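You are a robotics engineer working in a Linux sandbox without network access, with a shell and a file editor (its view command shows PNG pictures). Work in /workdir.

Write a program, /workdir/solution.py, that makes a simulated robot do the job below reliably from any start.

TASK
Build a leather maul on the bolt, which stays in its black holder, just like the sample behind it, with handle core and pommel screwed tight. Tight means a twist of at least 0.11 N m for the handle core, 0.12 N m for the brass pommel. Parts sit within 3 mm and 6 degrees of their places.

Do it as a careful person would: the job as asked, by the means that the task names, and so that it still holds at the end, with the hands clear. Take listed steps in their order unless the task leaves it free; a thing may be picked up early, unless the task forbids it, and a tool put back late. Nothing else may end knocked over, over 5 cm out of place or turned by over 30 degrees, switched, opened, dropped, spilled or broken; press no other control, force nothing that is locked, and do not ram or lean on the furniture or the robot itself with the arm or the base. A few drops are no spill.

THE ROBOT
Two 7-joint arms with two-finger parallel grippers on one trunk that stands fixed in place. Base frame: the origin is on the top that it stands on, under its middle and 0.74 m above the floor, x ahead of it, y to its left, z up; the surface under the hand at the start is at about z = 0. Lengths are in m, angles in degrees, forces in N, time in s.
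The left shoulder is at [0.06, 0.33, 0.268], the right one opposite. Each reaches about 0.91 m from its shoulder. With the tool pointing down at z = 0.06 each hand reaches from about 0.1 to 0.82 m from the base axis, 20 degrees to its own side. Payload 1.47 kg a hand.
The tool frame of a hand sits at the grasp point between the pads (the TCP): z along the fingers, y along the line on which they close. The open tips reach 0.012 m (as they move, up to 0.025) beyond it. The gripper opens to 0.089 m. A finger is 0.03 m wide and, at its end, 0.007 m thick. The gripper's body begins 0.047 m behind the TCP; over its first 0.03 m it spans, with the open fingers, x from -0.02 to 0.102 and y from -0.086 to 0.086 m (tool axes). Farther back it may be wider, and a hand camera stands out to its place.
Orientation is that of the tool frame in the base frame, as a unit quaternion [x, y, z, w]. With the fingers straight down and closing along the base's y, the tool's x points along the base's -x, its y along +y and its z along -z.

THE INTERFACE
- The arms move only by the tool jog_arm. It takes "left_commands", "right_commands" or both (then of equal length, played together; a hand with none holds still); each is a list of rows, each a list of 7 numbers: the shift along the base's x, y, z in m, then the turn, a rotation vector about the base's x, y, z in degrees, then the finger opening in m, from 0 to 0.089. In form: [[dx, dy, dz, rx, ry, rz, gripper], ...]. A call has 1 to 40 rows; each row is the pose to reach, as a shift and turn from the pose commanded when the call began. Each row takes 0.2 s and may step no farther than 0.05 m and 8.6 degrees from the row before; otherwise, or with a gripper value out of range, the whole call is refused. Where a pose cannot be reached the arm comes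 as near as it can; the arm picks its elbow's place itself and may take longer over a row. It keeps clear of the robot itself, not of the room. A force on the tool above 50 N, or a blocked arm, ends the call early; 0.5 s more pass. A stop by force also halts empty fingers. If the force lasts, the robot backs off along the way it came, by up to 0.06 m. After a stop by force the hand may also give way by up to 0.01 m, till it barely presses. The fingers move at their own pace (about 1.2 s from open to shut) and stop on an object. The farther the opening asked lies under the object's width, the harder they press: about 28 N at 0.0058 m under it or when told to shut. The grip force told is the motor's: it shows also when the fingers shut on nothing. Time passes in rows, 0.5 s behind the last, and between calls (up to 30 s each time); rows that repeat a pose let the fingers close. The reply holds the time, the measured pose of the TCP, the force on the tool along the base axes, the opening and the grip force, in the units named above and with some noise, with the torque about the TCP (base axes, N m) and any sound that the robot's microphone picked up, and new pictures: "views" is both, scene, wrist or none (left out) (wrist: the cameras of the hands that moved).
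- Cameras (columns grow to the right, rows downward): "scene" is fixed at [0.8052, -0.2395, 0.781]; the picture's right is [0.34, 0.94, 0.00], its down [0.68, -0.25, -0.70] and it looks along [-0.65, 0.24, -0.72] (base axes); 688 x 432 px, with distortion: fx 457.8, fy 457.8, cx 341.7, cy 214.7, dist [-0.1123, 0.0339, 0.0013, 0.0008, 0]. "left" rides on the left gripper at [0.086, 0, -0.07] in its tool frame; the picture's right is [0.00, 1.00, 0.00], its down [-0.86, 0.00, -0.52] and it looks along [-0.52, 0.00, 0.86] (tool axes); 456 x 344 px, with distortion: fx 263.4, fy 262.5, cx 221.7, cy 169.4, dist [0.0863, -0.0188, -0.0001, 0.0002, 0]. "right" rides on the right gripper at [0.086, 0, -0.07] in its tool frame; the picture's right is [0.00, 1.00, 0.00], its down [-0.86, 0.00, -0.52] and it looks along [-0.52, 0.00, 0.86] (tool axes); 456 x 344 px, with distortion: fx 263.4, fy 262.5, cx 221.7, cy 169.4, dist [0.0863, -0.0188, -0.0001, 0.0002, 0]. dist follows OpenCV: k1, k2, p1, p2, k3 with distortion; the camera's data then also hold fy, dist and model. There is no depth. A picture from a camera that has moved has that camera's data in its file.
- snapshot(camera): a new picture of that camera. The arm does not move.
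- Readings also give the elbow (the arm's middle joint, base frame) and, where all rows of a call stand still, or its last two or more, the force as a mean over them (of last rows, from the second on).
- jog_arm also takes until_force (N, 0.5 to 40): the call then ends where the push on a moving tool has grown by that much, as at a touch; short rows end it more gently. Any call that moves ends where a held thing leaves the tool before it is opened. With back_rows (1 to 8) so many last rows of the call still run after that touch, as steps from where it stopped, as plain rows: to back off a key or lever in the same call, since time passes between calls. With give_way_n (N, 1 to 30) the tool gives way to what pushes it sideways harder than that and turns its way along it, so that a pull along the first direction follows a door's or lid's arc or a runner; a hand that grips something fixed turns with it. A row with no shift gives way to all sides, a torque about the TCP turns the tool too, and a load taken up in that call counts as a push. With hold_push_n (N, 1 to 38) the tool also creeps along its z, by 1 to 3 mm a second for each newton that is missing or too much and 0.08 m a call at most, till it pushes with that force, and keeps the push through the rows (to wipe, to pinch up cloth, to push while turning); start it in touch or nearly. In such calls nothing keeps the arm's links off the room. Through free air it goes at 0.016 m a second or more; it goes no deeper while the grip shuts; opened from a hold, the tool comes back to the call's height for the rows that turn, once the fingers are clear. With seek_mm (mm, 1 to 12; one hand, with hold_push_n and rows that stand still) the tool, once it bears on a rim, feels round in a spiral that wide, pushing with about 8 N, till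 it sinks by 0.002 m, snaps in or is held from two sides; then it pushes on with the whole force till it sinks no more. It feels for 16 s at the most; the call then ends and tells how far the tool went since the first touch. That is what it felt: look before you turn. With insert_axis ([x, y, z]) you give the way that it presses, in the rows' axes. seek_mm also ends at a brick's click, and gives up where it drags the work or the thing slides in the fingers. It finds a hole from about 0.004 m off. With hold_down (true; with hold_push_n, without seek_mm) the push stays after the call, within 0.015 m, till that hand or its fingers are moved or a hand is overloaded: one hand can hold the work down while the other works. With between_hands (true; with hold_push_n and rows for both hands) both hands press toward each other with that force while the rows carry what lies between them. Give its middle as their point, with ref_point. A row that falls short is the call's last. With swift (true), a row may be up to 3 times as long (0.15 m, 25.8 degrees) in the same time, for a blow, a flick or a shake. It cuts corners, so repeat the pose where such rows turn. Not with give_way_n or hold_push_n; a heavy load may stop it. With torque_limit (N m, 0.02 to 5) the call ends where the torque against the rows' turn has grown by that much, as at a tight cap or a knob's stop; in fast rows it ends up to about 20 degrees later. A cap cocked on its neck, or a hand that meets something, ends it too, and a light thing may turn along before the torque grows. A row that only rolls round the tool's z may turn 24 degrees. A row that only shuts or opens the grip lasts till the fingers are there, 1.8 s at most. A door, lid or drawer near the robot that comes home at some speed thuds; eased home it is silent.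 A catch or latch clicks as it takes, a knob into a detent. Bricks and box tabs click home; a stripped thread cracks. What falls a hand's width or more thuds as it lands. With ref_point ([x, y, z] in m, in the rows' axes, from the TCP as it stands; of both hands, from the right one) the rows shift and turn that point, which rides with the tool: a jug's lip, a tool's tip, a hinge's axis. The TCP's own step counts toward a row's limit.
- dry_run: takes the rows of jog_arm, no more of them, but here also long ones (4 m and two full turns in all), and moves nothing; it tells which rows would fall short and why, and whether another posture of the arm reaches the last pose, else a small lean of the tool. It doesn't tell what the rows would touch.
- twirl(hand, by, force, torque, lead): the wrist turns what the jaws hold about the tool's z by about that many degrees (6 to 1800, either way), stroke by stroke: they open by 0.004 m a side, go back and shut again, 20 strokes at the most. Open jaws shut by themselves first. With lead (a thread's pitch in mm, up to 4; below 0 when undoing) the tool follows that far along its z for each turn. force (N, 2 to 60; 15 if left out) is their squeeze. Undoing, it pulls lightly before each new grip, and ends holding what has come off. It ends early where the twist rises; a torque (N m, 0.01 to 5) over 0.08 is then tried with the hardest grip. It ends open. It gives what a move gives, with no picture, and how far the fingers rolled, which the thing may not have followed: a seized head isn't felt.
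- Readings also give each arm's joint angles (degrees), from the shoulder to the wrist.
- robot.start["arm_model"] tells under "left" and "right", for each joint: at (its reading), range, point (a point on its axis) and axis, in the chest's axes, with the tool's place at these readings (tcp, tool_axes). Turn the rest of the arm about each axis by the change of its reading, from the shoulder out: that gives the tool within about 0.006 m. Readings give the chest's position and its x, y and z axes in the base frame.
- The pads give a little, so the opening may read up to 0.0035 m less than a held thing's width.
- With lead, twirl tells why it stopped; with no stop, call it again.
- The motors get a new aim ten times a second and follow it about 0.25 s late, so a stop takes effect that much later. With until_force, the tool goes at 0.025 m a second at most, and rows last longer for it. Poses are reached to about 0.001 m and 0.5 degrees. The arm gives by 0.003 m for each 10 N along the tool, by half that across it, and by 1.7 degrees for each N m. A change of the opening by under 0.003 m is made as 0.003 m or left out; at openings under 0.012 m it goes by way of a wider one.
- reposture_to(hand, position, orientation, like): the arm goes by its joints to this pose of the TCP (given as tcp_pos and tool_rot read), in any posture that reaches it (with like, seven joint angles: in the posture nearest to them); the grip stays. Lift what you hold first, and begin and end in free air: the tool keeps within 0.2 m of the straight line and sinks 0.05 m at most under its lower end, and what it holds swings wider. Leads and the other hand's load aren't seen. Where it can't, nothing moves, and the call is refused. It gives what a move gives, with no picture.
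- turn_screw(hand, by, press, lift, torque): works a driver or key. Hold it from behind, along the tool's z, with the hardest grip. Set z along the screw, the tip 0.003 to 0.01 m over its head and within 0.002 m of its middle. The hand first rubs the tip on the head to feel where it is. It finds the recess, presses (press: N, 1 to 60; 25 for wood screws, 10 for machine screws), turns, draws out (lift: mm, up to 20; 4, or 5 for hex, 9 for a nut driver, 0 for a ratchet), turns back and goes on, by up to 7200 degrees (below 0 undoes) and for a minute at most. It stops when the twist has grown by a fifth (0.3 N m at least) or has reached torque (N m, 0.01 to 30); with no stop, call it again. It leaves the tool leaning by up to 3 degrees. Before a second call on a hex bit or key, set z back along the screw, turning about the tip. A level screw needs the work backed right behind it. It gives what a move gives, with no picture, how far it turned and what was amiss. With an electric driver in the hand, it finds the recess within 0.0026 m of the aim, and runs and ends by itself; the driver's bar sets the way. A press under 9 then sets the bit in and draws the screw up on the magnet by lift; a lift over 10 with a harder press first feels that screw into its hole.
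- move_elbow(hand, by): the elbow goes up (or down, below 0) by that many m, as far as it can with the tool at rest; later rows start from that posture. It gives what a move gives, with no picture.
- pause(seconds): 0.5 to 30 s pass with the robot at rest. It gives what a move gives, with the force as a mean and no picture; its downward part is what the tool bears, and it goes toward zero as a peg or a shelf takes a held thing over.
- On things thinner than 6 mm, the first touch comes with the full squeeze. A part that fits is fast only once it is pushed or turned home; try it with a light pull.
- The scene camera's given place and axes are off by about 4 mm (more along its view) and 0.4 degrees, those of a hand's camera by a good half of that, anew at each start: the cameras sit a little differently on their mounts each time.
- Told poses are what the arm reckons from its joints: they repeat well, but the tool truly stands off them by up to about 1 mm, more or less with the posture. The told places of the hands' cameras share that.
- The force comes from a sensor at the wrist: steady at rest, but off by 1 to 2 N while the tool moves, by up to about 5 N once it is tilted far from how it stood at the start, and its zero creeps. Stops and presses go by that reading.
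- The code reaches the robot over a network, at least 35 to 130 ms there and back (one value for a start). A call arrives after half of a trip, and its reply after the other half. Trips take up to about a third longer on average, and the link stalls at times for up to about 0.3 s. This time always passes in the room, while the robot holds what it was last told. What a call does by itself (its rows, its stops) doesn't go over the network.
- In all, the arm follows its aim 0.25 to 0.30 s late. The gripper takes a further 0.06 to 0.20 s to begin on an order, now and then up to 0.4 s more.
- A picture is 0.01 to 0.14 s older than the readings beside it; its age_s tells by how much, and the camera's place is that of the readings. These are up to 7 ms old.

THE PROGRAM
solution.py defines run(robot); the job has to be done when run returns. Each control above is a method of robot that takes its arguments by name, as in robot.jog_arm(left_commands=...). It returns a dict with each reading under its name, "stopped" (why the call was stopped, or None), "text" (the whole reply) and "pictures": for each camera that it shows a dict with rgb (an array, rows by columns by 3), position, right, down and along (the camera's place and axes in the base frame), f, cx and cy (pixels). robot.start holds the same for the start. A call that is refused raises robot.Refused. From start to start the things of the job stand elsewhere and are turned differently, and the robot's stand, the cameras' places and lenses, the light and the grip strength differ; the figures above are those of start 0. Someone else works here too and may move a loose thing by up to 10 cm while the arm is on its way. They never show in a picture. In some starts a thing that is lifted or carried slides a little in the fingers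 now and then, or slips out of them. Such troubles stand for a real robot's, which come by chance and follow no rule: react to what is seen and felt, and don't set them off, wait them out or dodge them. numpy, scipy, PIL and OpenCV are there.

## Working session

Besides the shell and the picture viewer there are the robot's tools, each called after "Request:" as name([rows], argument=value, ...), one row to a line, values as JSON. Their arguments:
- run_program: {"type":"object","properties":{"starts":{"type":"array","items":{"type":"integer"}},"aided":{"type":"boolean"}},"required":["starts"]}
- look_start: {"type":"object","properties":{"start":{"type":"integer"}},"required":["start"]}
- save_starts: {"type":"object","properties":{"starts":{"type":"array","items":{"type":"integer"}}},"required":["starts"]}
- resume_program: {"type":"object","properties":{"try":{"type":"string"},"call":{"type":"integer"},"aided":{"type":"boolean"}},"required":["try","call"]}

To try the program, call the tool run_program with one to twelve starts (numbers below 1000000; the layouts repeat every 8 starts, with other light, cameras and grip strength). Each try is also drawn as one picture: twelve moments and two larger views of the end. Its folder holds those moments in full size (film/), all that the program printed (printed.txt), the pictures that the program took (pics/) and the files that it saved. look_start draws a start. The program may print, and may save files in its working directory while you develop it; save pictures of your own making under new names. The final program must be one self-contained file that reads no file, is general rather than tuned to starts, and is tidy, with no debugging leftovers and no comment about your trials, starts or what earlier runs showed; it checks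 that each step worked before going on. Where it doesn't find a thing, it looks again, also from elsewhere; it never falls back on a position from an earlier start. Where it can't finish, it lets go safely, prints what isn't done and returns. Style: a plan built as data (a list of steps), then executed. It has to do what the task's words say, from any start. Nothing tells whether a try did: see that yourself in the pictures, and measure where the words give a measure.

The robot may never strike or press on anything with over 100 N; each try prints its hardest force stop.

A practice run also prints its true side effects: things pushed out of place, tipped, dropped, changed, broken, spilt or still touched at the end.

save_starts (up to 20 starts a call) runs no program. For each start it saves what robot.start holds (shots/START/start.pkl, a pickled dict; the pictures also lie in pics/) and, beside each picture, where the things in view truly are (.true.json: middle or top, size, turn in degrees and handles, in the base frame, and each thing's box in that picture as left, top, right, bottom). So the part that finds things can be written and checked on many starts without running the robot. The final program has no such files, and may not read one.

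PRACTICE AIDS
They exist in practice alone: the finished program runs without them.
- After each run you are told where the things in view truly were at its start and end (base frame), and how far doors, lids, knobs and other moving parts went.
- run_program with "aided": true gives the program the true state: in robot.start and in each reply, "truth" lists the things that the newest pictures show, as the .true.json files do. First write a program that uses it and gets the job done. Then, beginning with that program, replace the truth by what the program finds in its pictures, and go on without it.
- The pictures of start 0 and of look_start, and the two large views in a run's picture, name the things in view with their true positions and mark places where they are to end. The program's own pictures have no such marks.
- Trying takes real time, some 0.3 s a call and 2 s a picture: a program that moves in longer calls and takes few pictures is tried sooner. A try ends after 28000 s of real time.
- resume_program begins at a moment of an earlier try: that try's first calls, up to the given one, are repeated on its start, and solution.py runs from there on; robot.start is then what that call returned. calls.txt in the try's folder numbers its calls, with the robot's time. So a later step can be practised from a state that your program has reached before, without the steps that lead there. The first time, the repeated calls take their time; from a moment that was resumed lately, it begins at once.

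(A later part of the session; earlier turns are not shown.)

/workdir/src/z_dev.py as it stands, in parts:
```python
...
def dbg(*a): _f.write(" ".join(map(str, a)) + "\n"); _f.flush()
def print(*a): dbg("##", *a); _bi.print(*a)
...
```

Request:
run_program(starts=[0,1,2,3])

```text
start 0: the program ran to its end; ended at 1070 s after 527 calls; force stops 0; side effects: none; picture: runs/014_start0/film.png
truly, at the start (base frame, m): wide brass plate middle [0.24, -0.314, 0.004], turned 92.0 degrees; largest rawhide disc middle [0.234, -0.114, 0.007], turned 112.0 degrees; large rawhide disc middle [0.138, -0.096, 0.007], turned 60.0 degrees; middling rawhide disc middle [0.106, -0.215, 0.007], turned 57.0 degrees; small rawhide disc middle [0.336, -0.086, 0.007], turned 126.0 degrees; smallest rawhide disc middle [0.208, -0.199, 0.007], turned 72.0 degrees; steel spacer middle [0.351, -0.321, 0.004], turned 129.0 degrees; leather washer middle [0.101, 0.114, 0.005], turned 100.0 degrees; leather washer middle [0.356, 0.021, 0.005], turned 120.0 degrees; leather washer middle [0.119, 0.179, 0.005], turned 95.0 degrees; leather washer middle [0.333, 0.329, 0.005], turned 92.0 degrees; leather washer middle [0.242, 0.103, 0.005], turned 126.0 degrees; leather washer middle [0.15, 0.245, 0.005], turned 68.0 degrees; leather washer middle [0.373, 0.211, 0.005], turned 88.0 degrees; leather washer middle [0.33, 0.275, 0.005], turned 105.0 degrees; leather washer middle [0.253, 0.242, 0.005], turned 110.0 degrees
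truly, at the end (base frame, m): wide brass plate middle [0.225, 0.0, 0.026], turned 100.0 degrees; largest rawhide disc middle [0.225, 0.0, 0.037], turned 122.0 degrees; large rawhide disc middle [0.224, 0.0, 0.051], turned 81.0 degrees; middling rawhide disc middle [0.225, 0.0, 0.065], turned 76.0 degrees; small rawhide disc middle [0.225, 0.0, 0.079], turned 116.0 degrees; smallest rawhide disc middle [0.225, 0.0, 0.093], turned 82.0 degrees; steel spacer middle [0.225, 0.0, 0.104], turned 130.0 degrees; leather washer middle [0.225, 0.0, 0.219], turned 66.0 degrees; leather washer middle [0.224, 0.0, 0.134], turned 107.0 degrees; leather washer middle [0.224, 0.0, 0.143], turned 55.0 degrees; leather washer middle [0.225, 0.0, 0.2], turned 66.0 degrees; leather washer middle [0.225, 0.0, 0.181], turned 97.0 degrees; leather washer middle [0.225, 0.0, 0.172], turned 49.0 degrees; leather washer middle [0.224, 0.0, 0.162], turned 71.0 degrees; leather washer middle [0.225, 0.0, 0.191], turned 36.0 degrees; leather washer middle [0.224, 0.0, 0.153], turned 79.0 degrees
the brown washer has slid in the fingers; trying again

start 1: the program ran to its end; ended at 1367 s after 736 calls; force stops 0; side effects: none; picture: runs/014_start1/film.png
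truly, at the start (base frame, m): wide brass plate middle [0.148, -0.208, 0.004], turned 121.0 degrees; largest rawhide disc middle [0.416, -0.108, 0.007], turned 84.0 degrees; large rawhide disc middle [0.249, -0.116, 0.007], turned 92.0 degrees; small rawhide disc middle [0.385, -0.026, 0.007], turned 69.0 degrees; smallest rawhide disc middle [0.332, -0.097, 0.007], turned 97.0 degrees; steel spacer middle [0.395, -0.204, 0.004], turned 112.0 degrees; leather washer middle [0.222, 0.265, 0.005], turned 88.0 degrees; leather washer middle [0.302, 0.054, 0.005], turned 122.0 degrees; leather washer middle [0.093, 0.093, 0.005], turned 70.0 degrees; leather washer middle [0.372, 0.289, 0.005], turned 65.0 degrees; leather washer middle [0.261, 0.128, 0.005], turned 85.0 degrees; leather washer middle [0.174, 0.196, 0.005], turned 95.0 degrees; leather washer middle [0.34, 0.124, 0.005], turned 61.0 degrees; leather washer middle [0.292, 0.318, 0.005], turned 88.0 degrees; leather washer middle [0.32, 0.218, 0.005], turned 68.0 degrees; leather washer middle [0.109, -0.003, 0.005], turned 65.0 degrees
truly, at the end (base frame, m): wide brass plate middle [0.225, 0.0, 0.026], turned 153.0 degrees; largest rawhide disc middle [0.225, -0.001, 0.037], turned 73.0 degrees; large rawhide disc middle [0.225, 0.0, 0.051], turned 86.0 degrees; middling rawhide disc middle [0.225, 0.0, 0.065], turned 145.0 degrees; small rawhide disc middle [0.225, -0.001, 0.079], turned 46.0 degrees; smallest rawhide disc middle [0.225, 0.0, 0.093], turned 85.0 degrees; steel spacer middle [0.225, -0.001, 0.104], turned 95.0 degrees; leather washer middle [0.224, 0.0, 0.125], turned 48.0 degrees; leather washer middle [0.225, 0.0, 0.172], turned 35.0 degrees; leather washer middle [0.225,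 0.0, 0.153], turned 26.0 degrees; leather washer middle [0.225, 0.0, 0.191], turned -29.0 degrees; leather washer middle [0.225, 0.0, 0.181], turned 48.0 degrees; leather washer middle [0.225, 0.0, 0.134], turned 59.0 degrees; leather washer middle [0.225, 0.0, 0.163], turned 40.0 degrees; leather washer middle [0.225, 0.0, 0.2], turned 51.0 degrees; leather washer middle [0.225, 0.0, 0.144], turned 47.0 degrees
the brass plate has slid in the fingers; trying again
the fingers did not close on the brass plate; trying again
the brass plate, or something near it, is not where it was; trying again
the left arm was stopped: stopped (left hand): the held thing left the tool; the commanded pose is now the measured one; trying again
the steel spacer has slipped out of the fingers; trying again
the handle core has slid in the fingers; trying again
the red washer, or something near it, is not where it was; trying again
the tan washer has slid in the fingers; trying again
reposture_to was refused: it found no way there; nothing moved; trying again
the brown washer has slid in the fingers; trying again
the brown washer has slid in the fingers; trying again
the black washer has slid in the fingers; trying again
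the black washer has slid in the fingers; trying again
the black washer has slid in the fingers; trying again
the black washer has slid in the fingers; trying again

start 2: the program ran to its end; ended at 986 s after 575 calls; force stops 0; side effects: none; picture: runs/014_start2/film.png
truly, at the start (base frame, m): wide brass plate middle [0.261, -0.299, 0.004], turned 87.0 degrees; largest rawhide disc middle [0.412, -0.109, 0.007], turned 92.0 degrees; large rawhide disc middle [0.1, -0.007, 0.007], turned 101.0 degrees; middling rawhide disc middle [0.138, -0.213, 0.007], turned 75.0 degrees; small rawhide disc middle [0.29, -0.117, 0.007], turned 81.0 degrees; smallest rawhide disc middle [0.275, -0.188, 0.007], turned 89.0 degrees; steel spacer middle [0.33, -0.299, 0.004], turned 121.0 degrees; leather washer middle [0.241, 0.242, 0.005], turned 90.0 degrees; leather washer middle [0.361, 0.069, 0.005], turned 64.0 degrees; leather washer middle [0.107, 0.083, 0.005], turned 63.0 degrees; leather washer middle [0.26, 0.373, 0.005], turned 59.0 degrees; leather washer middle [0.223, 0.095, 0.005], turned 100.0 degrees; leather washer middle [0.183, 0.304, 0.005], turned 100.0 degrees; leather washer middle [0.419, 0.175, 0.005], turned 89.0 degrees; leather washer middle [0.326, 0.315, 0.005], turned 98.0 degrees; leather washer middle [0.299, 0.101, 0.005], turned 88.0 degrees
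truly, at the end (base frame, m): wide brass plate middle [0.225, 0.0, 0.026], turned 97.0 degrees; largest rawhide disc middle [0.225, 0.0, 0.037], turned 78.0 degrees; large rawhide disc middle [0.225, 0.0, 0.051], turned 47.0 degrees; middling rawhide disc middle [0.225, 0.0, 0.065], turned 93.0 degrees; small rawhide disc middle [0.225, 0.0, 0.079], turned 79.0 degrees; smallest rawhide disc middle [0.225, 0.0, 0.093], turned 87.0 degrees; steel spacer middle [0.225, 0.0, 0.104], turned 119.0 degrees; leather washer middle [0.225, 0.0, 0.22], turned 89.0 degrees; leather washer middle [0.225, 0.0, 0.172], turned 84.0 degrees; leather washer middle [0.225, 0.0, 0.144], turned 41.0 degrees; leather washer middle [0.225, 0.0, 0.201], turned 178.0 degrees; leather washer middle [0.225, 0.0, 0.182], turned 90.0 degrees; leather washer middle [0.225, 0.001, 0.21], turned 90.0 degrees; leather washer middle [0.225, 0.0, 0.163], turned 100.0 degrees; leather washer middle [0.225, 0.0, 0.153], turned 96.0 degrees; leather washer middle [0.225, 0.001, 0.191], turned 79.0 degrees
the tan washer has slid in the fingers; trying again
the tan washer has slid in the fingers; trying again
the black washer has slid in the fingers; trying again
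no free way was found for the right arm; trying again
no free way was found for the right arm; trying again
no free way was found for the right arm; trying again
no free way was found for the right arm; trying again
no free way was found for the right arm; trying again
no free way was found for the right arm; trying again
no free way was found for the right arm; trying again
no free way was found for the right arm; trying again
no free way was found for the right arm

start 3: the program ran to its end; ended at 1229 s after 704 calls; force stops 0; side effects: none; picture: runs/014_start3/film.png
truly, at the start (base frame, m): wide brass plate middle [0.215, -0.314, 0.004], turned 96.0 degrees; largest rawhide disc middle [0.32, -0.258, 0.007], turned 118.0 degrees; middling rawhide disc middle [0.125, -0.232, 0.007], turned 115.0 degrees; small rawhide disc middle [0.353, -0.141, 0.007], turned 96.0 degrees; smallest rawhide disc middle [0.216, -0.129, 0.007], turned 116.0 degrees; steel spacer middle [0.417, -0.186, 0.004], turned 92.0 degrees; leather washer middle [0.37, 0.166, 0.005], turned 51.0 degrees; leather washer middle [0.372, 0.016, 0.005], turned 105.0 degrees; leather washer middle [0.162, 0.202, 0.005], turned 102.0 degrees; leather washer middle [0.179, 0.307, 0.005], turned 61.0 degrees; leather washer middle [0.221, 0.095, 0.005], turned 127.0 degrees; leather washer middle [0.077, 0.192, 0.005], turned 106.0 degrees; leather washer middle [0.294, 0.285, 0.005], turned 126.0 degrees; leather washer middle [0.362, 0.3, 0.005], turned 125.0 degrees; leather washer middle [0.417, 0.075, 0.005], turned 59.0 degrees; leather washer middle [0.109, 0.131, 0.005], turned 80.0 degrees
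truly, at the end (base frame, m): largest rawhide disc middle [0.224, 0.0, 0.037], turned 115.0 degrees; large rawhide disc middle [0.225, 0.0, 0.051], turned 93.0 degrees; middling rawhide disc middle [0.225, 0.0, 0.065], turned 142.0 degrees; small rawhide disc middle [0.224, 0.0, 0.079], turned 84.0 degrees; smallest rawhide disc middle [0.225, 0.0, 0.093], turned 123.0 degrees; leather washer middle [0.225, 0.001, 0.22], turned 60.0 degrees; handle core middle [0.225, 0.0, 0.171], turned 85.0 degrees; brass pommel middle [0.077, 0.251, 0.009], turned 78.0 degrees; finished sample maul middle [0.005, 0.13, 0.126], turned 90.0 degrees; striking bar middle [0.12, 0.5, 0.009], turned 88.0 degrees; punching pad middle [0.19, 0.495, 0.005], turned 93.0 degrees; punch guide middle [0.29, 0.495, 0.014], turned 88.0 degrees
the 54 mm rawhide disc is no longer where it was; trying again
the brown washer has slid in the fingers; trying again
the hand fell short of the brass pommel; trying again
the brass pommel is no longer where it was; trying again
the hand fell short of the brass pommel; trying again
the brass pommel is no longer where it was; trying again
the hand fell short of the brass pommel; trying again
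the brass pommel is no longer where it was; trying again
the brass pommel is no longer where it was; trying again
the hand fell short of the brass pommel; trying again
the hand fell short of the brass pommel
```

View /workdir/runs/014_start0/film.png

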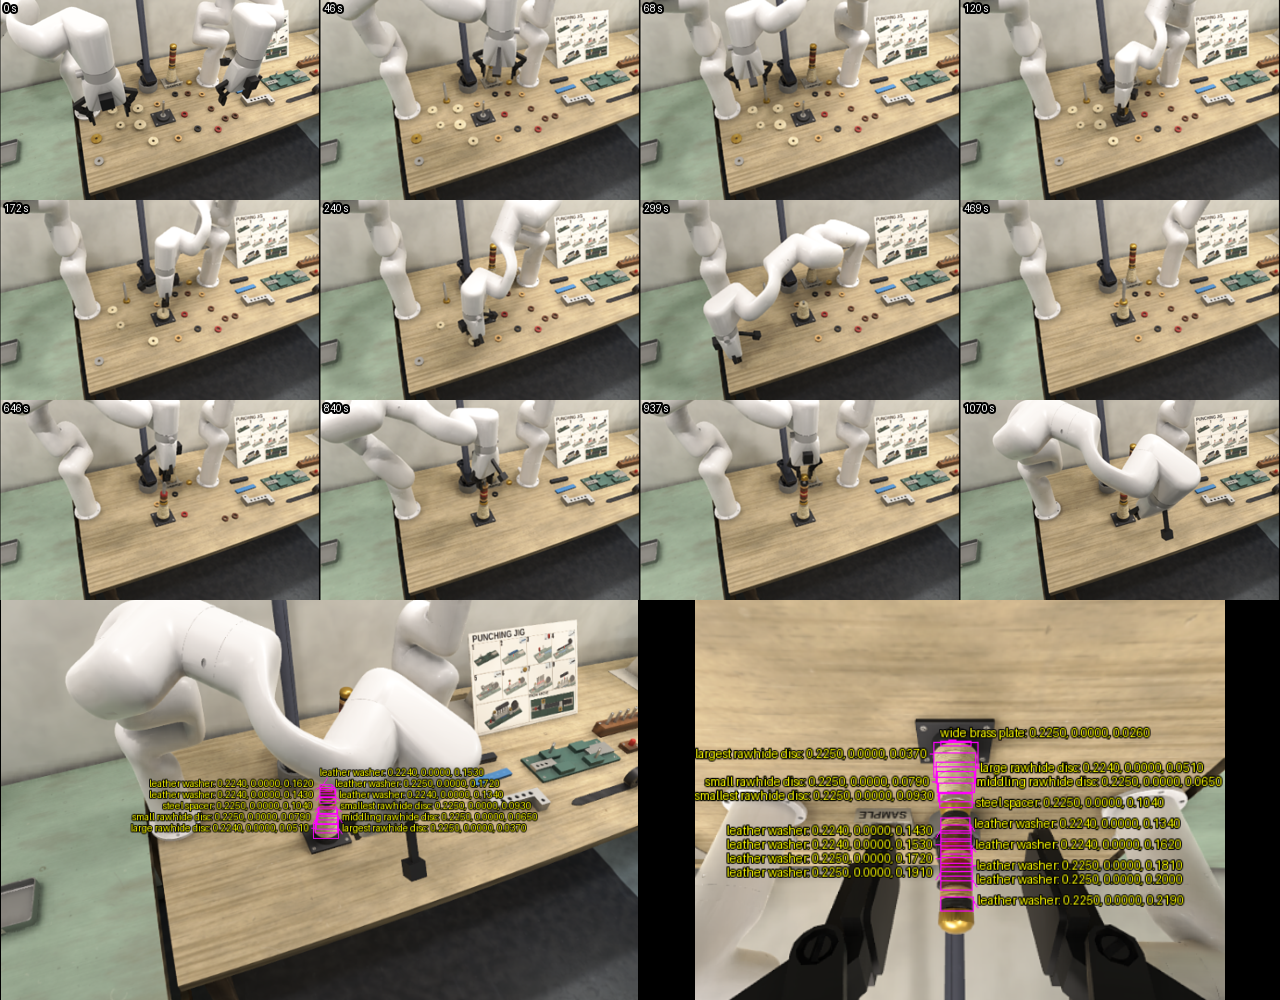

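```bash
cd /workdir; for s in 0 1 2 3; do tail -1 runs/014_start$s/dbg.txt; done; awk '/===== screw brass/,0' runs/014_start0/dbg.txt | grep -v "repos" | cut -c1-230; awk '/===== screw handle/,/===== thread/' runs/014_start0/dbg.txt | grep -v repos | tail -22| cut -c1-230
```

```text
end real 2326
end real 2757
end real 2174
end real 2220
===== screw brass pommel 0.003 (0.18, 0.2) after call 472 real 1829
474 snap right
476 snap right
479 snap right
  grasp brass pommel [ 42.3 222.9] right tilt -10 clear 7 [ 58  33  33 117 -21  29 153]
480 890.1 jog_a r [199.6 200.2 259.5] [74 14  2 94  0 72 75] F [-0.7  0.2 -0.3] T [ -3. -10.   0.] g 46.4 {n: 2, d: [0.0, 0.0, 0.0, 0.0, 0.0, 0.0, 46.0]} 
483 snap right
485 snap right
486 896.5 jog_a r [ 46.8 216.3  52.3] [ 54  31  37 118 -21  32 153] F [-0.8  0.3 -0.2] T [ -3. -12.  -2.] g 46.4 {until_force: 6, n: 1, d: [-2.3, 2.0, -16.0, -0.0, 0.0, 0.0, 46.0]} 
487 899.0 jog_a r [ 44.  219.3  27.9] [ 56  34  34 117 -24  29 155] F [-0.9  0.3 -0.5] T [ -4. -11.  -1.] g 46.4 {until_force: 6, n: 9, d: [-2.7, 3.2, -24.0, 0.0, 0.0, 0.0, 46.0]} 
488 901.2 jog_a r [ 44.2 219.4  28.9] [ 56  34  34 117 -23  29 155] F [-0.6  0.4  0.1] T [ -7. -11.  -2.] g 33.3 {n: 2, d: [0.0, 0.0, 0.0, 0.0, 0.0, 0.0, 26.0]} 
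489 snap right
  held [-0.7 -0.1  0.1]
490 902.8 jog_a r [ 49.9 214.6  68.5] [ 52  28  38 118 -19  33 151] F [-0.6  0.2 -1.5] T [-2. -8. -2.] g 33.3 {n: 4, d: [5.0, -5.2, 40.0, 0.0, 0.0, 0.0, 26.0]} 
494 908.9 jog_a r [165.9 176.3  43.8] [ 51  26  25 120  -1  33 105] F [-0.6  0.5 -1.1] T [-8. -9.  0.] g 33.3 {until_force: 5, n: 2, d: [-3.8, 2.2, -25.0, -0.0, 0.0, -0.0, 26.0]} 
495 912.1 jog_a r [163.2 178.   29. ] [ 52  28  24 120  -2  32 105] F [-0.6  0.6  0. ] T [-9. -8.  0.] g 33.3 {until_force: 3, n: 11, d: [-2.4, 1.4, -16.0, 0.0, 0.0, 0.0, 26.0]} stopped in row 11 (right hand): the force on the too
     > right joints allow a turn about the tool's z of: [110.0, -320.0] | stopped in row 11 (right hand): the force on the tool changed by as much as was asked; the commanded pose now lies on the row's line, as far along as the to
496 913.5 jog_a r [163.2 178.   28.9] [ 52  28  24 120  -2  32 105] F [-0.6  0.5  0.1] T [-7. -8.  0.] g 45.6 {n: 2, d: [0.0, 0.0, 0.0, 0.0, 0.0, 0.0, 46.0]} 
497 915.0 jog_a r [170.  174.2  69.5] [ 50  22  26 120   1  37 103] F [-0.5  0.4 -0.2] T [-6. -8.  0.] g 45.6 {n: 3, d: [6.1, -3.5, 40.0, 0.0, 0.0, 0.0, 46.0]} 
  grasp brass pommel [160. 180.] right tilt 0 clear 20 [ 79  27   0 117   0  36 109]
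501 snap right
503 snap right
504 921.6 jog_a r [159.6 180.2  49.9] [ 77  24   2 117  -1  39 110] F [-1.   0.7  0.1] T [-11. -14.  -1.] g 45.6 {until_force: 6, n: 1, d: [-0.4, 0.3, -16.0, -0.0, 0.0, 0.0, 46.0]} 
505 923.9 jog_a r [159.6 180.2  26.4] [ 77  27   2 117  -1  36 110] F [-0.8  0.5  0. ] T [ -8. -13.  -1.] g 45.6 {until_force: 6, n: 8, d: [0.0, 0.0, -24.0, 0.0, 0.0, 0.0, 46.0]} 
506 926.2 jog_a r [159.5 180.2  26.5] [ 77  27   2 117  -1  36 110] F [-0.9  0.3  0.1] T [ -4. -13.   0.] g 33.3 {n: 2, d: [0.0, 0.0, 0.0, 0.0, 0.0, 0.0, 26.0]} 
507 snap right
  held [-0.6 -0.1 -0. ]
508 927.8 jog_a r [159.7 180.   66.4] [ 77  22   2 116  -1  42 110] F [-1.1  0.4 -1.3] T [ -6. -16.  -1.] g 33.3 {n: 4, d: [0.4, -0.3, 40.0, 0.0, 0.0, 0.0, 26.0]} 
513 snap right
  held [-0.9  0.2 -0. ]
514 937.1 jog_a r [225.7  -0.8 272.7] [  63  -21    1  131    0   70 -107] F [-1.1  0.6 -1.6] T [-11. -17.  -1.] g 33.3 {n: 2, d: [0.0, -0.0, -33.0, 0.0, -0.0, -0.0, 26.0]} 
515 941.3 jog_a r [225.5   0.  256.8] [  62  -21    1  133    0   68 -107] F [-0.9  0.5 -0.2] T [ -9. -12.  -1.] g 33.3 {until_force: 4, n: 21, d: [0.0, 0.0, -20.0, 0.0, 0.0, 0.0, 26.0]} stopped in row 18 (right hand): the force o
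     > right joints allow a turn about the tool's z of: [330.0, -70.0] | stopped in row 18 (right hand): the force on the tool changed by as much as was asked; the commanded pose now lies on the row's line, as far along as the too
  above 4.3
516 snap right
517 944.1 jog_a r [225.9   0.7 256.3] [ 29 -24  30 132  12  69  83] F [-1.2 -0.3  4.3] T [-16.  -5.   2.] g 33.3 {hold_push_n: 5, torque_limit: 0.1, n: 10, d: [0.0, 0.0, 0.0, 0.0, 0.0, -200.0, 26.0]} 
     > right joints allow a turn about the tool's z of: [130.0, -270.0]
518 snap right
519 984.7 twirl r [225.3  -0.3 254.8] [ 32 -23  27 133  11  69  24] F [-1.4  0.2  0. ] T [ -3. -21.   0.] g 50.4 {by: 480, torque: 0.18, lead: np.float64(1.5)} 
     > fingers rolled: 480.0 | strokes: 5
520 1016.6 twirl r [224.3  -0.9 252.7] [  9 -31  46 132  24  72 133] F [-1.5  0.5  0.1] T [ -7. -21.  -1.] g 50.4 {by: 480, torque: 0.18, lead: np.float64(1.5)} 
     > fingers rolled: 480.0 | strokes: 4
521 1052.7 twirl r [225.2  -0.7 251.5] [ 24 -25  33 133  15  69  63] F [-1.3  0.8  0. ] T [-11. -20.   0.] g 50.4 {by: 480, torque: 0.18, lead: np.float64(1.5)} the twist at the wrist rose to the torque asked for
     > fingers rolled: 261.0 | strokes: 4 | stopped: the twist at the wrist rose to the torque asked for
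522 1065.9 twirl r [225.1  -0.4 251.5] [ 22 -26  35 133  17  69  75] F [-1.5  1.1  0.4] T [-16. -22.  -1.] g 50.4 {by: 60, torque: 0.2, lead: np.float64(1.5)} the twist at the wrist rose to the torque asked for
     > fingers rolled: 1.0 | strokes: 2 | stopped: the twist at the wrist rose to the torque asked for
523 snap right
524 1067.3 jog_a r [225.   -0.7 301.3] [ 22 -27  33 126  16  78  76] F [-1.4  0.4  0.3] T [ -5. -20.  -1.] g 50.4 {n: 3, d: [0.0, 0.0, 50.1, 0.0, 0.0, 0.0, 50.4]} 
===== inspect after call 524 real 2322
527 snap right
end real 2326
207 328.0 jog_a l [  62.  -135.1  126.1] [ 86   7   3 127   0  46 150] F [-0.4 -0.3 -1.5] T [ 3. -7. -1.] g 14.1 {n: 3, d: [-0.4, 0.3, 30.0, 0.0, 0.0, 0.0, 6.0]} 
210 snap left
  held [-0.1  0.3  0. ]
211 332.1 jog_a l [225.7   0.1 226.7] [ 64 -19  -1 136   0  63 113] F [-0.7 -0.1 -1.9] T [  3. -11.   0.] g 14.1 {n: 2, d: [0.0, -0.0, -33.0, -0.0, -0.0, 0.0, 6.0]} 
212 336.6 jog_a l [225.7   0.  209.6] [ 64 -18   0 138   0  60 113] F [-0.6  0.  -0.1] T [ 4. -5.  0.] g 14.1 {until_force: 4, n: 21, d: [0.0, 0.0, -20.0, 0.0, 0.0, 0.0, 6.0]} stopped in row 20 (left hand): the force on the tool c
     > left joints allow a turn about the tool's z of: [340.0, -70.0] | stopped in row 20 (left hand): the force on the tool changed by as much as was asked; the commanded pose now lies on the row's line, as far along as the tool 
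  above 2.9
213 snap left
214 339.4 jog_a l [225.5  -0.3 208.7] [ 85 -19 -20 139  -7  60 -81] F [-1.2 -0.3  2.3] T [ 0.  4. -2.] g 14.1 {hold_push_n: 5, torque_limit: 0.1, n: 10, d: [0.0, 0.0, 0.0, 0.0, 0.0, -200.0, 6.0]} 
     > left joints allow a turn about the tool's z of: [140.0, -270.0]
215 snap left
216 370.2 twirl l [226.2   0.2 206.2] [ 135  -41  -61  136  -37   72 -176] F [-0.4 -0.6 -0.5] T [ 9. -6.  0.] g 22.1 {by: 480, torque: 0.13, lead: np.float64(1.5)} 
     > fingers rolled: 480.0 | strokes: 4
217 409.7 twirl l [226.   -0.  204.6] [  98  -20  -32  138  -12   61 -137] F [-0.5 -0.6 -0.3] T [ 8. -7. -1.] g 22.1 {by: 480, torque: 0.13, lead: np.float64(1.5)} 
     > fingers rolled: 480.0 | strokes: 4
218 445.7 twirl l [225.5  -1.  203.1] [ 88 -19 -23 139  -8  59 -28] F [-0.6 -0.5 -0.6] T [ 7. -9.  0.] g 22.1 {by: 480, torque: 0.13, lead: np.float64(1.5)} the twist at the wrist rose to the torque asked for
     > fingers rolled: 296.0 | strokes: 4 | stopped: the twist at the wrist rose to the torque asked for
219 459.0 twirl l [225.4  -1.1 203. ] [ 91 -19 -26 139 -10  60 -63] F [-0.5 -0.8 -0.3] T [13. -7.  0.] g 22.1 {by: 60, torque: 0.16, lead: np.float64(1.5)} the twist at the wrist rose to the torque asked for
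     > fingers rolled: 15.0 | strokes: 2 | stopped: the twist at the wrist rose to the torque asked for
220 snap left
221 461.0 jog_a l [225.3  -0.9 304.2] [ 90 -23 -22 125  -9  77 -63] F [-0.7 -0.5 -0.3] T [  8. -10.   1.] g 22.1 {n: 6, d: [0.0, 0.0, 101.0, 0.0, 0.0, 0.0, 22.1]} 
===== thread black washer after call 221 real 1095
```

```bash
cd /workdir && cat > sumry.py <<'E'
import sys,re
for run in sys.argv[1:]:
    print('#',run)
    out=[]
    for l in open(f'runs/{run}/dbg.txt'):
        l=l.rstrip()
        if l.startswith('====='): m=re.match(r'===== (\w+) (.*?) ?after call (\d+)',l); out.append('\n%s@%s:'%(m.group(2)[:7] or m.group(1),m.group(3)))
        elif l.startswith('  grasp'): m=re.search(r'\[(.*?)\] (\w)\w+ tilt (\S+) clear (\d+)',l); out.append('G(%s)%s t%s c%s'%(','.join('%.0f'%float(x) for x in m.group(1).split()),m.group(2),m.group(3),m.group(4)))
        elif l.startswith('  held'): v=re.findall(r'-?[\d.]+',l); out.append('h%s,%s'%(v[0],v[1]))
        elif l.startswith('  above'): out.append('a'+l.split()[1])
        elif l.startswith('##'): out.append('<<'+l[3:].replace('; trying again','')[-45:]+'>>')
        elif 'seek_mm:' in l: out.append('SEEK')
        elif 'hold_push_n: 15' in l: out.append('PUSH')
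        elif 'fingers rolled' in l: out.append('tw'+re.search(r'rolled: (\S+)',l).group(1)+('!' if 'stopped' in l else ''))
    print(' '.join(out))
E
python3 sumry.py 014_start0 014_start1
```

```text
# 014_start0

brass p@46: G(240,-314)l t0 c20 h-0.3,-0.3 h-0.4,-1.1 a-0.5 a-0.6 
58 mm r@66: G(235,-114)l t0 c20 h0.2,-0.8 h-0.2,-0.8 a0.1 a-0.1 
54 mm r@84: G(139,-96)l t0 c20 h0.3,-0.7 h0.2,-1.1 a-0.2 a0.3 
50 mm r@102: G(107,-215)l t-10 c19 h-0.2,1.2 G(320,-210)l t0 c20 h-0.1,1.1 h0.2,1.4 a0.4 a0.6 
46 mm r@139: G(338,-86)l t0 c20 h-0.,1.2 h0.4,1.4 a0.2 a0.7 
42 mm r@157: G(209,-199)l t0 c20 h-0.2,1.4 h-0.8,1.2 a0.3 a0.5 
steel s@175: G(353,-322)l t0 c20 h0.,1.2 h0.3,0.6 a-0.3 a0.8 
handle @197: G(62,-135)l t0 c20 h-0.,0.4 h-0.1,0.3 a2.9 tw480.0 tw480.0 tw296.0! tw15.0! 
black w@221: G(340,125)r t0 c20 h-0.1,0.9 h-0.,0.6 a0.3 a-0.2 
tan was@245: G(357,21)r t0 c20 h-0.3,0.4 h-0.6,1.2 a-0.1 a-0.1 
brown w@264: G(123,179)r t0 c20 h-0.1,0.8 h-0.,0.5 a-0.1 a0.7 
brown w@281: G(253,242)r t0 c20 h-0.4,-0.1 h-0.,0.5 a-0.2 a0.4 
red was@300: G(374,211)r t0 c20 h-0.,0.2 h-0.8,0.6 a0.5 a0.0 
tan was@319: G(150,245)r t0 c12 h-0.2,-0. h-0.2,0.5 a-0.3 a0.8 
red was@338: G(242,103)l t0 c20 h-0.2,-1.9 h-0.2,-2. a-0.1 a1.2 
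brown w@364: G(330,275)l t0 c20 h-0.1,-1.9 h-0.1,-0.8 <<the brown washer has slid in the fingers>> 
brown w@378: G(350,90)r t0 c20 h0.2,1. h0.3,0.9 a-0.2 a1.0 
brown w@408: G(335,330)r t0 c20 h-0.1,0.6 h0.2,0.4 a0.0 a1.0 
tan was@429: G(140,2)r t0 c13 h-0.3,0.7 h-0.4,0.5 a0.2 a0.6 
black w@452: G(101,114)r t0 c15 h-0.5,0.3 h-0.6,0.5 a0.4 a0.5 
brass p@472: G(42,223)r t-10 c7 h-0.7,-0.1 G(160,180)r t0 c20 h-0.6,-0.1 h-0.9,0.2 a4.3 tw480.0 tw480.0 tw261.0! tw1.0! 
inspect@524:
# 014_start1

brass p@44: G(147,-209)l t0 c20 h-0.1,1.1 h-1.4,2. <<the brass plate has slid in the fingers>> 
brass p@57: G(290,-220)l t0 c20 <<the fingers did not close on the brass plate>> 
brass p@75: G(288,-221)l t0 c20 <<te, or something near it, is not where it was>> 
brass p@77: G(209,-218)l t0 c20 h-0.8,1.7 h-0.8,2.3 a5.3 SEEK a4.4 SEEK a-0.5 
58 mm r@98: G(415,-109)l t0 c20 h0.3,1.7 h0.7,1.5 a-0.7 a-0.6 
54 mm r@118: G(248,-117)l t0 c20 h-0.2,1.8 h0.6,1.9 a-0.4 a-0.4 
50 mm r@136: G(16,-236)l t-20 c14 h-0.7,-0.4 G(190,-200)l t0 c20 h0.2,-1.1 h0.1,-1.4 a-0.4 a1.0 
46 mm r@187: G(385,-26)l t0 c20 h-0.5,-1.3 h-1.4,-1.1 a0.4 a1.1 
42 mm r@205: G(332,-98)l t0 c20 h-0.3,-1.5 h-0.9,-1.1 a0.0 a1.1 
steel s@223: G(395,-204)l t0 c20 h-0.7,-1.3 <<l; the commanded pose is now the measured one>> 
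steel s@236: <<e steel spacer has slipped out of the fingers>> 
steel s@238: G(346,-164)l t0 c20 h-0.3,-1.5 h-0.9,-1.4 a0.3 a0.9 
handle @256: G(49,-146)l t0 c20 h0.1,-0.7 h8.1,0.2 <<the handle core has slid in the fingers>> 
handle @271: G(380,-10)l t0 c20 h-0.,-0.3 h-0.3,0.6 a3.4 tw480.0 tw480.0 tw395.0! tw60.0 
black w@300: G(221,264)r t0 c20 h-0.3,-0.2 h0.1,0.1 a-0.0 a-0.3 
tan was@325: G(173,196)r t0 c20 h-0.2,0. h0.1,-0. a-0.3 a-0.1 
brown w@342: G(319,218)r t0 c20 h-0.5,-0.3 h-0.5,-0.3 a0.5 a-0.4 
brown w@361: G(92,93)r t0 c20 h-1.,0.9 h-0.1,0.6 a0.1 a0.3 
red was@380: G(340,129)r t0 c20 <<er, or something near it, is not where it was>> 
red was@383: G(339,124)r t0 c20 h-0.4,0.1 h0.4,0.2 a-0.0 a0.1 
tan was@400: G(301,54)l t0 c17 h-0.5,1.5 h1.,1.1 <<the tan washer has slid in the fingers>> 
tan was@422: <<refused: it found no way there; nothing moved>> 
tan was@426: G(400,140)l t0 c20 h0.1,1.6 h0.8,1.4 a-0.1 a0.9 
red was@451: G(260,127)l t0 c20 h-1.6,1.6 h-1.3,1.5 a-0.3 a-0.3 
brown w@470: G(371,288)l t0 c20 h0.,1.7 h-2.8,0.6 <<the brown washer has slid in the fingers>> 
brown w@484: G(160,-140)l t0 c20 h-0.5,0.4 h-0.4,0.7 a-0.4 a0.7 
brown w@510: G(291,317)r t0 c20 h0.1,0. h-4.,0. <<the brown washer has slid in the fingers>> 
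brown w@531: G(330,110)r t0 c20 h-0.3,-0.1 h0.1,0.1 a0.2 a0.9 
tan was@555: G(108,-4)r t-10 c13 h-0.3,0.3 G(150,-140)l t0 c20 h-0.1,1.2 h-0.5,1.5 a-0.5 a0.6 
black w@598: G(169,112)l t0 c20 h-0.5,0.8 h0.,1.6 <<the black washer has slid in the fingers>> 
black w@612: G(160,-140)l t0 c20 h0.1,2.4 h-0.1,1.1 <<the black washer has slid in the fingers>> 
black w@633: G(160,-140)l t0 c20 h-0.3,0.5 h0.5,2. <<the black washer has slid in the fingers>> 
black w@654: G(160,-140)l t0 c20 h0.2,0.5 h-2.8,0.7 <<the black washer has slid in the fingers>> 
black w@675: G(160,-140)l t0 c20 h-0.3,0.7 h-0.6,0.9 a0.1 a0.8 
brass p@701: G(98,206)r t0 c15 h0.1,0.3 h0.3,0.5 a4.8 tw480.0 tw480.0 tw288.0! tw1.0! 
inspect@733:
```

```bash
cd /workdir && python3 sumry.py 014_start2 014_start3 | cut -c1-420
```

```text
# 014_start2

brass p@44: G(262,-299)l t0 c19 h-0.3,0.1 h-1.1,-0.3 a-0.1 a-0.1 
58 mm r@64: G(413,-109)l t0 c20 h-0.3,-0.2 h0.5,-0.3 a0.7 a-0.1 
54 mm r@84: G(100,-8)r t-20 c12 h-1.,-0.2 G(370,-40)r t0 c20 h0.3,0.4 h-0.4,-0. a-0.1 a0.0 
50 mm r@139: G(138,-213)l t0 c20 h0.,0.9 h-0.1,0.1 a0.6 a0.7 
46 mm r@167: G(291,-117)l t0 c20 h-0.,0.7 h0.2,0.6 a-0.4 a0.9 
42 mm r@185: G(274,-187)l t0 c20 h-0.1,0.2 h0.3,0.5 a0.5 a1.1 
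steel s@203: G(330,-300)l t0 c20 h-0.4,0.5 h-0.1,0.3 a0.2 a0.9 
handle @225: G(69,-90)r t0 c20 h0.3,0.2 h1.1,-0.1 a3.6 tw480.0 tw480.0 tw288.0! tw60.0 
black w@258: G(329,192)r t0 c20 h-0.3,-0.4 h0.1,-0.1 a-0.1 a0.2 
tan was@278: G(361,69)r t0 c20 h-0.3,0.2 h-1.4,-0.4 <<the tan washer has slid in the fingers>> 
tan was@293: G(144,158)r t0 c20 h0.2,0.3 h-1.1,0.2 <<the tan washer has slid in the fingers>> 
tan was@316: G(390,-30)r t0 c20 h0.1,-0.2 h0.,-0.1 a-0.2 a0.2 
brown w@342: G(108,83)r t0 c20 h-0.5,0.5 h-0.7,-0.1 a0.3 a0.1 
brown w@361: G(325,316)r t0 c20 h-0.5,-0.1 h0.1,0.2 a0.1 a0.4 
red was@382: G(420,175)r t0 c20 h0.2,0.4 h-0.4,0.3 a-0.2 a-0.5 
tan was@401: G(320,-120)l t0 c20 h0.4,0.5 h-0.3,0.2 a-0.1 a0.8 
red was@425: G(224,94)l t0 c12 h-0.1,-0.8 h-0.5,-1.2 a-0.7 a0.5 
brown w@445: G(299,102)l t0 c20 h0.,-0.9 h-0.,-1.2 a-0.2 a0.9 
brown w@464: G(260,372)r t-10 c20 h-0.4,-0.2 G(340,220)r t0 c20 h-0.,0. h0.3,-0.4 a0.3 a0.8 
tan was@506: G(183,303)r t0 c11 h0.1,0.2 h0.1,0. a-0.3 a1.0 
black w@525: G(241,241)r t0 c20 h0.3,-0.6 h0.6,0.4 <<the black washer has slid in the fingers>> 
black w@539: G(320,-120)l t0 c20 h-0.1,-0.2 h0.3,0.3 a-0.1 a0.8 
brass p@570: G(38,226)r t-10 c10 <<no free way was found for the right arm>> 
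brass p@575: G(38,226)r t-10 c10 <<no free way was found for the right arm>> 
brass p@575: G(38,226)r t-10 c10 <<no free way was found for the right arm>> 
brass p@575: G(38,226)r t-10 c10 <<no free way was found for the right arm>> 
brass p@575: G(38,226)r t-10 c10 <<no free way was found for the right arm>> 
brass p@575: G(38,226)r t-10 c10 <<no free way was found for the right arm>> 
brass p@575: G(38,226)r t-10 c10 <<no free way was found for the right arm>> 
brass p@575: G(38,226)r t-10 c10 <<no free way was found for the right arm>> <<no free way was found for the right arm>>
# 014_start3

brass p@45: G(215,-314)l t0 c20 h-0.2,0.8 h-0.6,1. a0.3 a-0.2 
58 mm r@65: G(320,-257)l t0 c20 h0.1,0.8 h0.1,1.1 a0.1 a-0.1 
54 mm r@85: G(97,-7)r t-20 c16 h-0.1,0.3 G(270,-220)l t0 c20 << 54 mm rawhide disc is no longer where it was>> 
54 mm r@132: G(328,-226)r t0 c20 h-0.1,0.1 h-0.4,-0.1 a-0.3 a0.2 
50 mm r@157: G(124,-231)l t-10 c19 h0.5,-0.7 G(270,-220)l t0 c20 h0.2,-1.3 h0.9,-1.3 a-0.3 a1.0 
46 mm r@201: G(352,-141)l t0 c20 h0.1,-1. h-0.1,-1.1 a0.1 a1.0 
42 mm r@219: G(216,-129)l t0 c20 h0.6,-1.1 h0.5,-0.9 a0.7 a0.9 
steel s@237: G(416,-185)l t0 c20 h-0.3,-1.5 h-0.9,-1.2 a-0.1 a0.9 
handle @257: G(58,-138)l t0 c20 h-0.,-0.1 h0.5,-0.7 a3.0 tw480.0 tw480.0 tw298.0! tw60.0 
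black w@281: G(336,105)r t0 c20 h-0.2,-0.9 h0.1,-0.1 a-0.3 a0.0 
tan was@306: G(372,16)r t0 c20 h0.1,0.3 h0.1,-0.2 a-0.0 a-0.1 
brown w@325: G(417,75)r t0 c20 h-0.2,-0.4 h-0.1,-0.8 a0.1 a-0.3 
brown w@342: G(163,203)r t0 c20 h-0.3,0.2 h-0.4,-0.3 a0.2 a-0.2 
red was@359: G(292,286)r t0 c20 h-0.2,0.1 h-0.8,0.1 a-0.0 a0.4 
tan was@378: G(110,132)r t0 c19 h-0.2,-0.1 h-0.,0.1 a-0.1 a0.4 
red was@397: G(221,94)l t0 c12 h0.1,-1.8 h-0.1,-1.5 a0.4 a0.8 
brown w@424: G(362,300)l t0 c20 h-0.,-0.6 h-1.4,-2. <<the brown washer has slid in the fingers>> 
brown w@438: G(350,-90)l t0 c20 h0.5,-1.2 h-0.5,-1.2 a0.1 a0.8 
brown w@464: G(179,307)r t-10 c17 h-0.3,-0.6 G(200,220)r t0 c20 h0.,-0.8 h0.5,0.1 a0.3 a0.6 
tan was@506: G(77,191)r t-10 c9 h0.,-0.1 G(160,180)r t0 c20 h0.,0.1 h-0.4,0.1 a-0.0 a0.3 
black w@540: G(370,166)r t0 c20 h-0.6,-0.6 h0.2,-0.1 a-0.8 a0.5 
brass p@559: G(77,250)r t-30 c5 <<the hand fell short of the brass pommel>> 
brass p@569: G(78,250)l t-40 c5 <<the brass pommel is no longer where it was>> 
brass p@585: G(77,251)r t-30 c5 <<the hand fell short of the brass pommel>> 
brass p@611: G(77,250)l t-40 c4 <<the brass pommel is no longer where it was>> 
brass p@626: G(77,251)r t-30 c5 <<the hand fell short of the brass pommel>> 
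brass p@649: G(77,249)l t-40 c5 <<the brass pommel is no longer where it was>> 
brass p@664: G(77,251)r t-40 c5 <<the brass pommel is no longer where it was>> 
brass p@687: G(76,251)r t-30 c5 <<the hand fell short of the brass pommel>> <<the hand fell short of the brass pommel>>
```

```bash
cd /workdir && awk '/===== screw brass/,0' runs/014_start3/dbg.txt | head -36 | grep -v "snap" | cut -c1-250; awk '/===== screw brass/,0' runs/014_start2/dbg.txt | head -10 | cut -c1-200;  awk '/after call 44/,/after call 98/' runs/014_start1/dbg.txt | grep -v "snap\|repos" | tail -26 | cut -c1-330
```

```text
===== screw brass pommel 0.003 (0.18, 0.2) after call 559 real 1912
  grasp brass pommel [ 77.2 250.5] right tilt -30 clear 5 [ 71  31  19 128  17  -7 147]
560 974.4 jog_a r [224.5   0.2 302.2] [ 60 -22   3 126   1  75  52] F [ 0.3  1.4 -0.5] T [-21.   6.   2.] g 46.8 {n: 2, d: [0.0, 0.0, 0.0, 0.0, 0.0, 0.0, 46.0]} 
561 976.2 repos r [161.2 142.9 230.2] [ 66  -7  10 129  10  44 101] F [-0.4  1.7 -0.7] T [-21.  -3.   3.] g 46.8 {dq: 0} 
562 978.0 repos r [ 81.8 225.8 165.3] [ 72   7  16 132  19  13 150] F [ 0.7  1.3 -0.5] T [-12.  10.   9.] g 46.8 {dq: 1} 
564 979.4 repos r [ 81.9 225.4  70.4] [ 68  22  22 133  23  -3 143] F [ 0.5  1.5 -0.3] T [-19.   6.   8.] g 46.8 {dq: 5} 
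566 980.8 jog_a r [ 81.3 233.5  54. ] [ 70  25  20 131  23  -4 143] F [ 0.5  1.5 -0.4] T [-16.   7.   8.] g 46.8 {until_force: 6, n: 1, d: [-1.1, 8.1, -16.0, 0.0, -0.0, 0.0, 46.0]} 
567 982.2 jog_a r [ 80.5 237.3  47.5] [ 70  27  20 130  23  -5 143] F [ 0.2  1.4 -0.4] T [-15.   4.   7.] g 46.8 {until_force: 6, n: 10, d: [-2.4, 13.6, -24.0, -0.0, 0.0, -0.0, 46.0]} 
     > right hand out of reach, approached as far as the arm can: row 4 (row 4: the arm would meet the robot's body; short by 0.003 m and 0.0 degrees) | right joints allow a turn about the tool's z of: [10.0, 0.0]
568 983.4 jog_a r [ 81.1 224.8  70.2] [ 69  22  21 133  24  -3 142] F [ 0.5  1.5 -0.3] T [-18.   6.   9.] g 46.8 {n: 3, d: [1.2, -12.2, 23.1, 0.0, 0.0, 0.0, 46.0]} 
569 984.5 repos r [ 81.8 225.2 166.1] [ 74   7  14 132  20  13 149] F [ 0.4  1.5 -0.3] T [-18.   6.   7.] g 46.8 {dq: 0} 
## the hand fell short of the brass pommel; trying again
===== screw brass pommel 0.003 (0.18, 0.2) after call 569 real 1935
  grasp brass pommel [ 77.7 249.6] left tilt -40 clear 5 [ 82 -10 -10 171   0  59   3]
570 993.4 jog_a l [467.7 565.4 391.4] [  86    0 -116   90    0   90    0] F [ 0.1  0.  -0.3] T [-1.  3.  0.] g 46.8 {n: 2, d: [0.0, 0.0, 0.0, 0.0, 0.0, 0.0, 46.0]} 
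571 995.8 repos r [215.5 167.7  83.8] [ 89  18 -19 122  26  35 100] F [ 0.5  1.6 -0.5] T [-22.   8.   7.] g 46.8 {dq: 2} 
572 997.5 repos r [322.  104.  107.2] [106  28 -54 113  32  57  51] F [ 0.7  1.5 -0.6] T [-23.  11.   5.] g 46.8 {dq: 2} 
573 999.3 repos r [357.5  79.3 245.7] [125  39 -90 104  39  79   1] F [ 0.7  1.3 -0.6] T [-19.  11.   3.] g 46.8 {dq: 2} 
574 1000.5 repos r [ 515.1 -197.9  380.2] [ 108   22 -108   97   23   86   -1] F [ 0.9  1.  -0.3] T [-19.  12.   1.] g 46.8 {dq: 1} 
575 1001.8 repos r [ 468.  -566.1  390.8] [  91    0 -122   90    0   90    0] F [ 0.5  2.  -0.4] T [-30.   9.   4.] g 46.8 {dq: 3} 
576 1004.7 repos l [558.  195.9 355.6] [ 86   9 -74  94   5  78   3] F [-0.5  0.2 -0.1] T [-4. -7. -1.] g 46.8 {dq: 3} 
577 1006.2 repos l [ 374.5 -126.7  206.3] [ 87  21 -37  98  13  66   5] F [-0.3  0.4 -0.1] T [-5.  0. -1.] g 46.8 {dq: 3} 
578 1007.7 repos l [282.8 -13.8 286.5] [ 91 -13 -34 118  -2  76   4] F [-0.2 -0.3  0.3] T [ 4. -2. -1.] g 46.8 {dq: 2} 
579 1010.0 repos l [222.3 110.2 311.6] [ 88 -46 -23 137 -16  86   3] F [ 0.3 -0.2  0. ] T [ 3.  7. -1.] g 46.8 {dq: 0} 
580 1011.2 repos l [ 90.1 212.8 165.3] [ 76 -30  -3 157   1  93   3] F [-1.2 -1.1 -0.6] T [ 17. -11. -16.] g 46.8 {dq: 2} 
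582 1012.7 repos l [ 90.7 212.6  69.9] [ 78 -14  -6 163   0  70   3] F [-1.1 -1.4 -0.1] T [ 15. -11. -15.] g 46.8 {dq: 1} 
584 1013.5 jog_a l [ 90.7 212.5  70.1] [ 78 -14  -6 164   0  70   3] F [-1.2 -1.6 -0.3] T [ 21. -11. -17.] g 46.8 {n: 1, d: [0.0, 0.0, 0.0, 0.0, 0.0, 0.0, 46.0]} 
585 1014.8 repos l [ 91.  212.8 165.4] [ 76 -30  -4 157   0  93   4] F [-1.5 -1.5 -0.5] T [ 21. -17. -21.] g 46.8 {dq: 1} 
## the brass pommel is no longer where it was; trying again
===== screw brass pommel 0.003 (0.18, 0.2) after call 585 real 1971
586 1016.7 repos l [344.3 195.  328.9] [ 77 -28 -40 118 -13  98   0] F [ 0.2 -0.3  0.4] T [ 3.  2. -1.] g 46.8 {dq: 3} 
587 1018.3 repos l [492.4 526.9 426.1] [ 86 -28 -83  79 -29 103  -1] F [-0.2  0.   0.2] T [-1. -1.  0.] g 46.8 {dq: 1} 
===== screw brass pommel 0.003 (0.18, 0.2) after call 570 real 1928
  grasp brass pommel [ 37.6 226.2] right tilt -10 clear 10 [-151  -65 -107  112  -76   57 -155]
571 979.2 jog_a r [ 467.8 -565.6  391.5] [  82    0 -112   90    0   90    0] F [ 0.4 -0.5 -0.4] T [9. 5. 1.] g 46.2 {n: 2, d: [0.0, 0.0, 0.0, 0.0, 0.0, 0.0, 46.0]} 
572 980.8 repos l [440.8  83.5 369.4] [ 64  -5 -30  98  -2  86   0] F [0.6 0.2 1.3] T [-4.  8.  1.] g 43.9 {dq: 3} 
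573 982.2 repos l [512.2 235.9 365.5] [ 70  -3 -57  96  -1  87   0] F [0.3 0.  0.8] T [-1.  5.  1.] g 43.9 {dq: 7} 
574 984.4 repos l [522.5 404.1 371.5] [ 84  -7 -89  93  -6  89   4] F [0.3 0.4 0.9] T [-7.  5.  1.] g 43.9 {dq: 5} 
575 985.8 repos l [468.2 564.9 391.8] [  82    0 -112   90    0   90    0] F [0.5 0.2 0.9] T [-3.  8.  1.] g 43.9 {dq: 13} 
## no free way was found for the right arm; trying again
===== screw brass pommel 0.003 (0.18, 0.2) after call 575 real 1964
  grasp brass pommel [ 37.6 226.2] right tilt -10 clear 10 [-151  -65 -107  112  -76   57 -155]
  grasp brass plate [ 288.3 -221.3] left tilt 0 clear 20 [68 39  0 96  0 44 38]
## the brass plate, or something near it, is not where it was; trying again
===== thread brass plate after call 77 real 261
  grasp brass plate [ 209.1 -217.7] left tilt 0 clear 20 [ 75  34   0 105   0  41  35]
82 138.2 jog_a l [ 209.  -217.7   48.3] [ 74  32   1 105   0  44  35] F [0.1 0.  0.4] T [ 0.  2. -2.] g 59.6 {until_force: 6, n: 1, d: [-0.0, -0.1, -16.0, -0.0, -0.0, 0.0, 60.0]} 
83 140.4 jog_a l [ 209.  -217.9   24.6] [ 74  34   1 105   0  41  35] F [-0.3 -0.2  0. ] T [ 4. -5. -2.] g 59.6 {until_force: 6, n: 8, d: [0.0, 0.0, -24.0, -0.0, 0.0, -0.0, 60.0]} 
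84 142.4 jog_a l [ 209.2 -217.8   24.7] [ 74  34   1 105   0  41  35] F [-0.3 -0.3  0.2] T [ 5. -5. -2.] g 47.6 {n: 2, d: [0.0, 0.0, 0.0, 0.0, 0.0, 0.0, 40.0]} 
  held [-0.8  1.7  0. ]
86 144.0 jog_a l [ 208.9 -217.3   64.3] [ 74  30   1 104  -1  46  35] F [-0.2 -0.2 -1.3] T [ 4. -2. -3.] g 47.6 {n: 4, d: [0.0, 0.1, 40.0, 0.0, 0.0, 0.0, 40.0]} 
  held [-0.8  2.3  0. ]
91 149.6 jog_a l [224.1  -2.2 155. ] [ 65 -13  -1 144   0  49  34] F [-0.1 -0.1 -1.3] T [ 2. -1. -2.] g 47.6 {n: 2, d: [0.0, -0.0, -33.0, -0.0, -0.0, 0.0, 40.0]} 
92 152.8 jog_a l [224.6  -2.9 142.5] [ 65 -12  -1 145   0  47  34] F [-0.3  0.6  0.3] T [-3. -2. -3.] g 47.6 {until_force: 4, n: 13, d: [0.0, 0.0, -18.0, 0.0, 0.0, 0.0, 40.0]} stopped in row 13 (left hand): the force on the tool changed by as much as was asked; the commanded pose now lies on the row's line, as far along as the t
     > left joints allow a turn about the tool's z of: [250.0, -150.0] | stopped in row 13 (left hand): the force on the tool changed by as much as was asked; the commanded pose now lies on the row's line, as far along as the tool got
  above 5.3
93 170.0 jog_a l [224.5  -3.1 142.4] [ 63 -12   1 145   0  47  34] F [ 0.3 -0.6  6.6] T [ 7. -3. -3.] g 47.6 {hold_push_n: 8, seek_mm: 4, n: 3, d: [0.0, 0.0, 0.0, 0.0, 0.0, 0.0, 40.0]} 
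     > left joints allow a turn about the tool's z of: [250.0, -150.0] | the left tool went since the first touch: [-0.0002, 0.0004, -0.0002]
94 171.5 jog_a l [224.8  -1.9 141.6] [ 63 -12   1 145   0  46  34] F [ 0.2  0.  -1.1] T [ 1.  4. -3.] g 47.6 {until_force: 4, n: 4, d: [0.0, 0.0, -5.2, 0.0, 0.0, 0.0, 40.0]} stopped in row 4 (left hand): the force on the tool changed by as much as was asked; the commanded pose now lies on the row's line, as far along as the tool
     > left joints allow a turn about the tool's z of: [250.0, -150.0] | stopped in row 4 (left hand): the force on the tool changed by as much as was asked; the commanded pose now lies on the row's line, as far along as the tool got
  above 4.4
95 183.3 jog_a l [224.8   2.3  71.6] [ 62  -3   2 151   2  31  31] F [ 0.1 -0.7  0.7] T [ 0.  1. -2.] g 47.6 {hold_push_n: 8, seek_mm: 4, n: 3, d: [0.0, 0.0, 0.0, 0.0, 0.0, 0.0, 40.0]} stopped in row 3 (left hand): it sank and bears again, or is held from two sides; the commanded pose is now the measured one
     > left joints allow a turn about the tool's z of: [200.0, -140.0] | the left tool went since the first touch: [0.0003, 0.0035, 0.0004] | stopped in row 3 (left hand): it sank and bears again, or is held from two sides; the commanded pose is now the measured one
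96 185.1 jog_a l [224.7   2.7  76. ] [ 62  -4   2 151   2  32  31] F [ 0.3 -0.8 -1.3] T [ 2.  2. -3.] g 47.6 {until_force: 8, n: 2, d: [0.0, 0.0, 4.9, 0.0, 0.0, 0.0, 40.0]} 
  above -0.5
97 186.5 jog_a l [225.3   3.8  76. ] [ 62  -4   1 151   2  32  31] F [-0.2  0.  -0.2] T [ 0. -2. -3.] g 60.3 {n: 2, d: [0.0, 0.0, 0.0, 0.0, 0.0, 0.0, 60.0]} 
98 188.4 jog_a l [224.5   3.9 184. ] [ 60 -18   2 143   2  53  31] F [-0.4  0.  -0.2] T [ 1. -5. -3.] g 60.3 {n: 6, d: [0.0, 0.0, 107.8, 0.0, 0.0, 0.0, 60.0]} 
===== thread 58 mm rawhide disc after call 98 real 368
```

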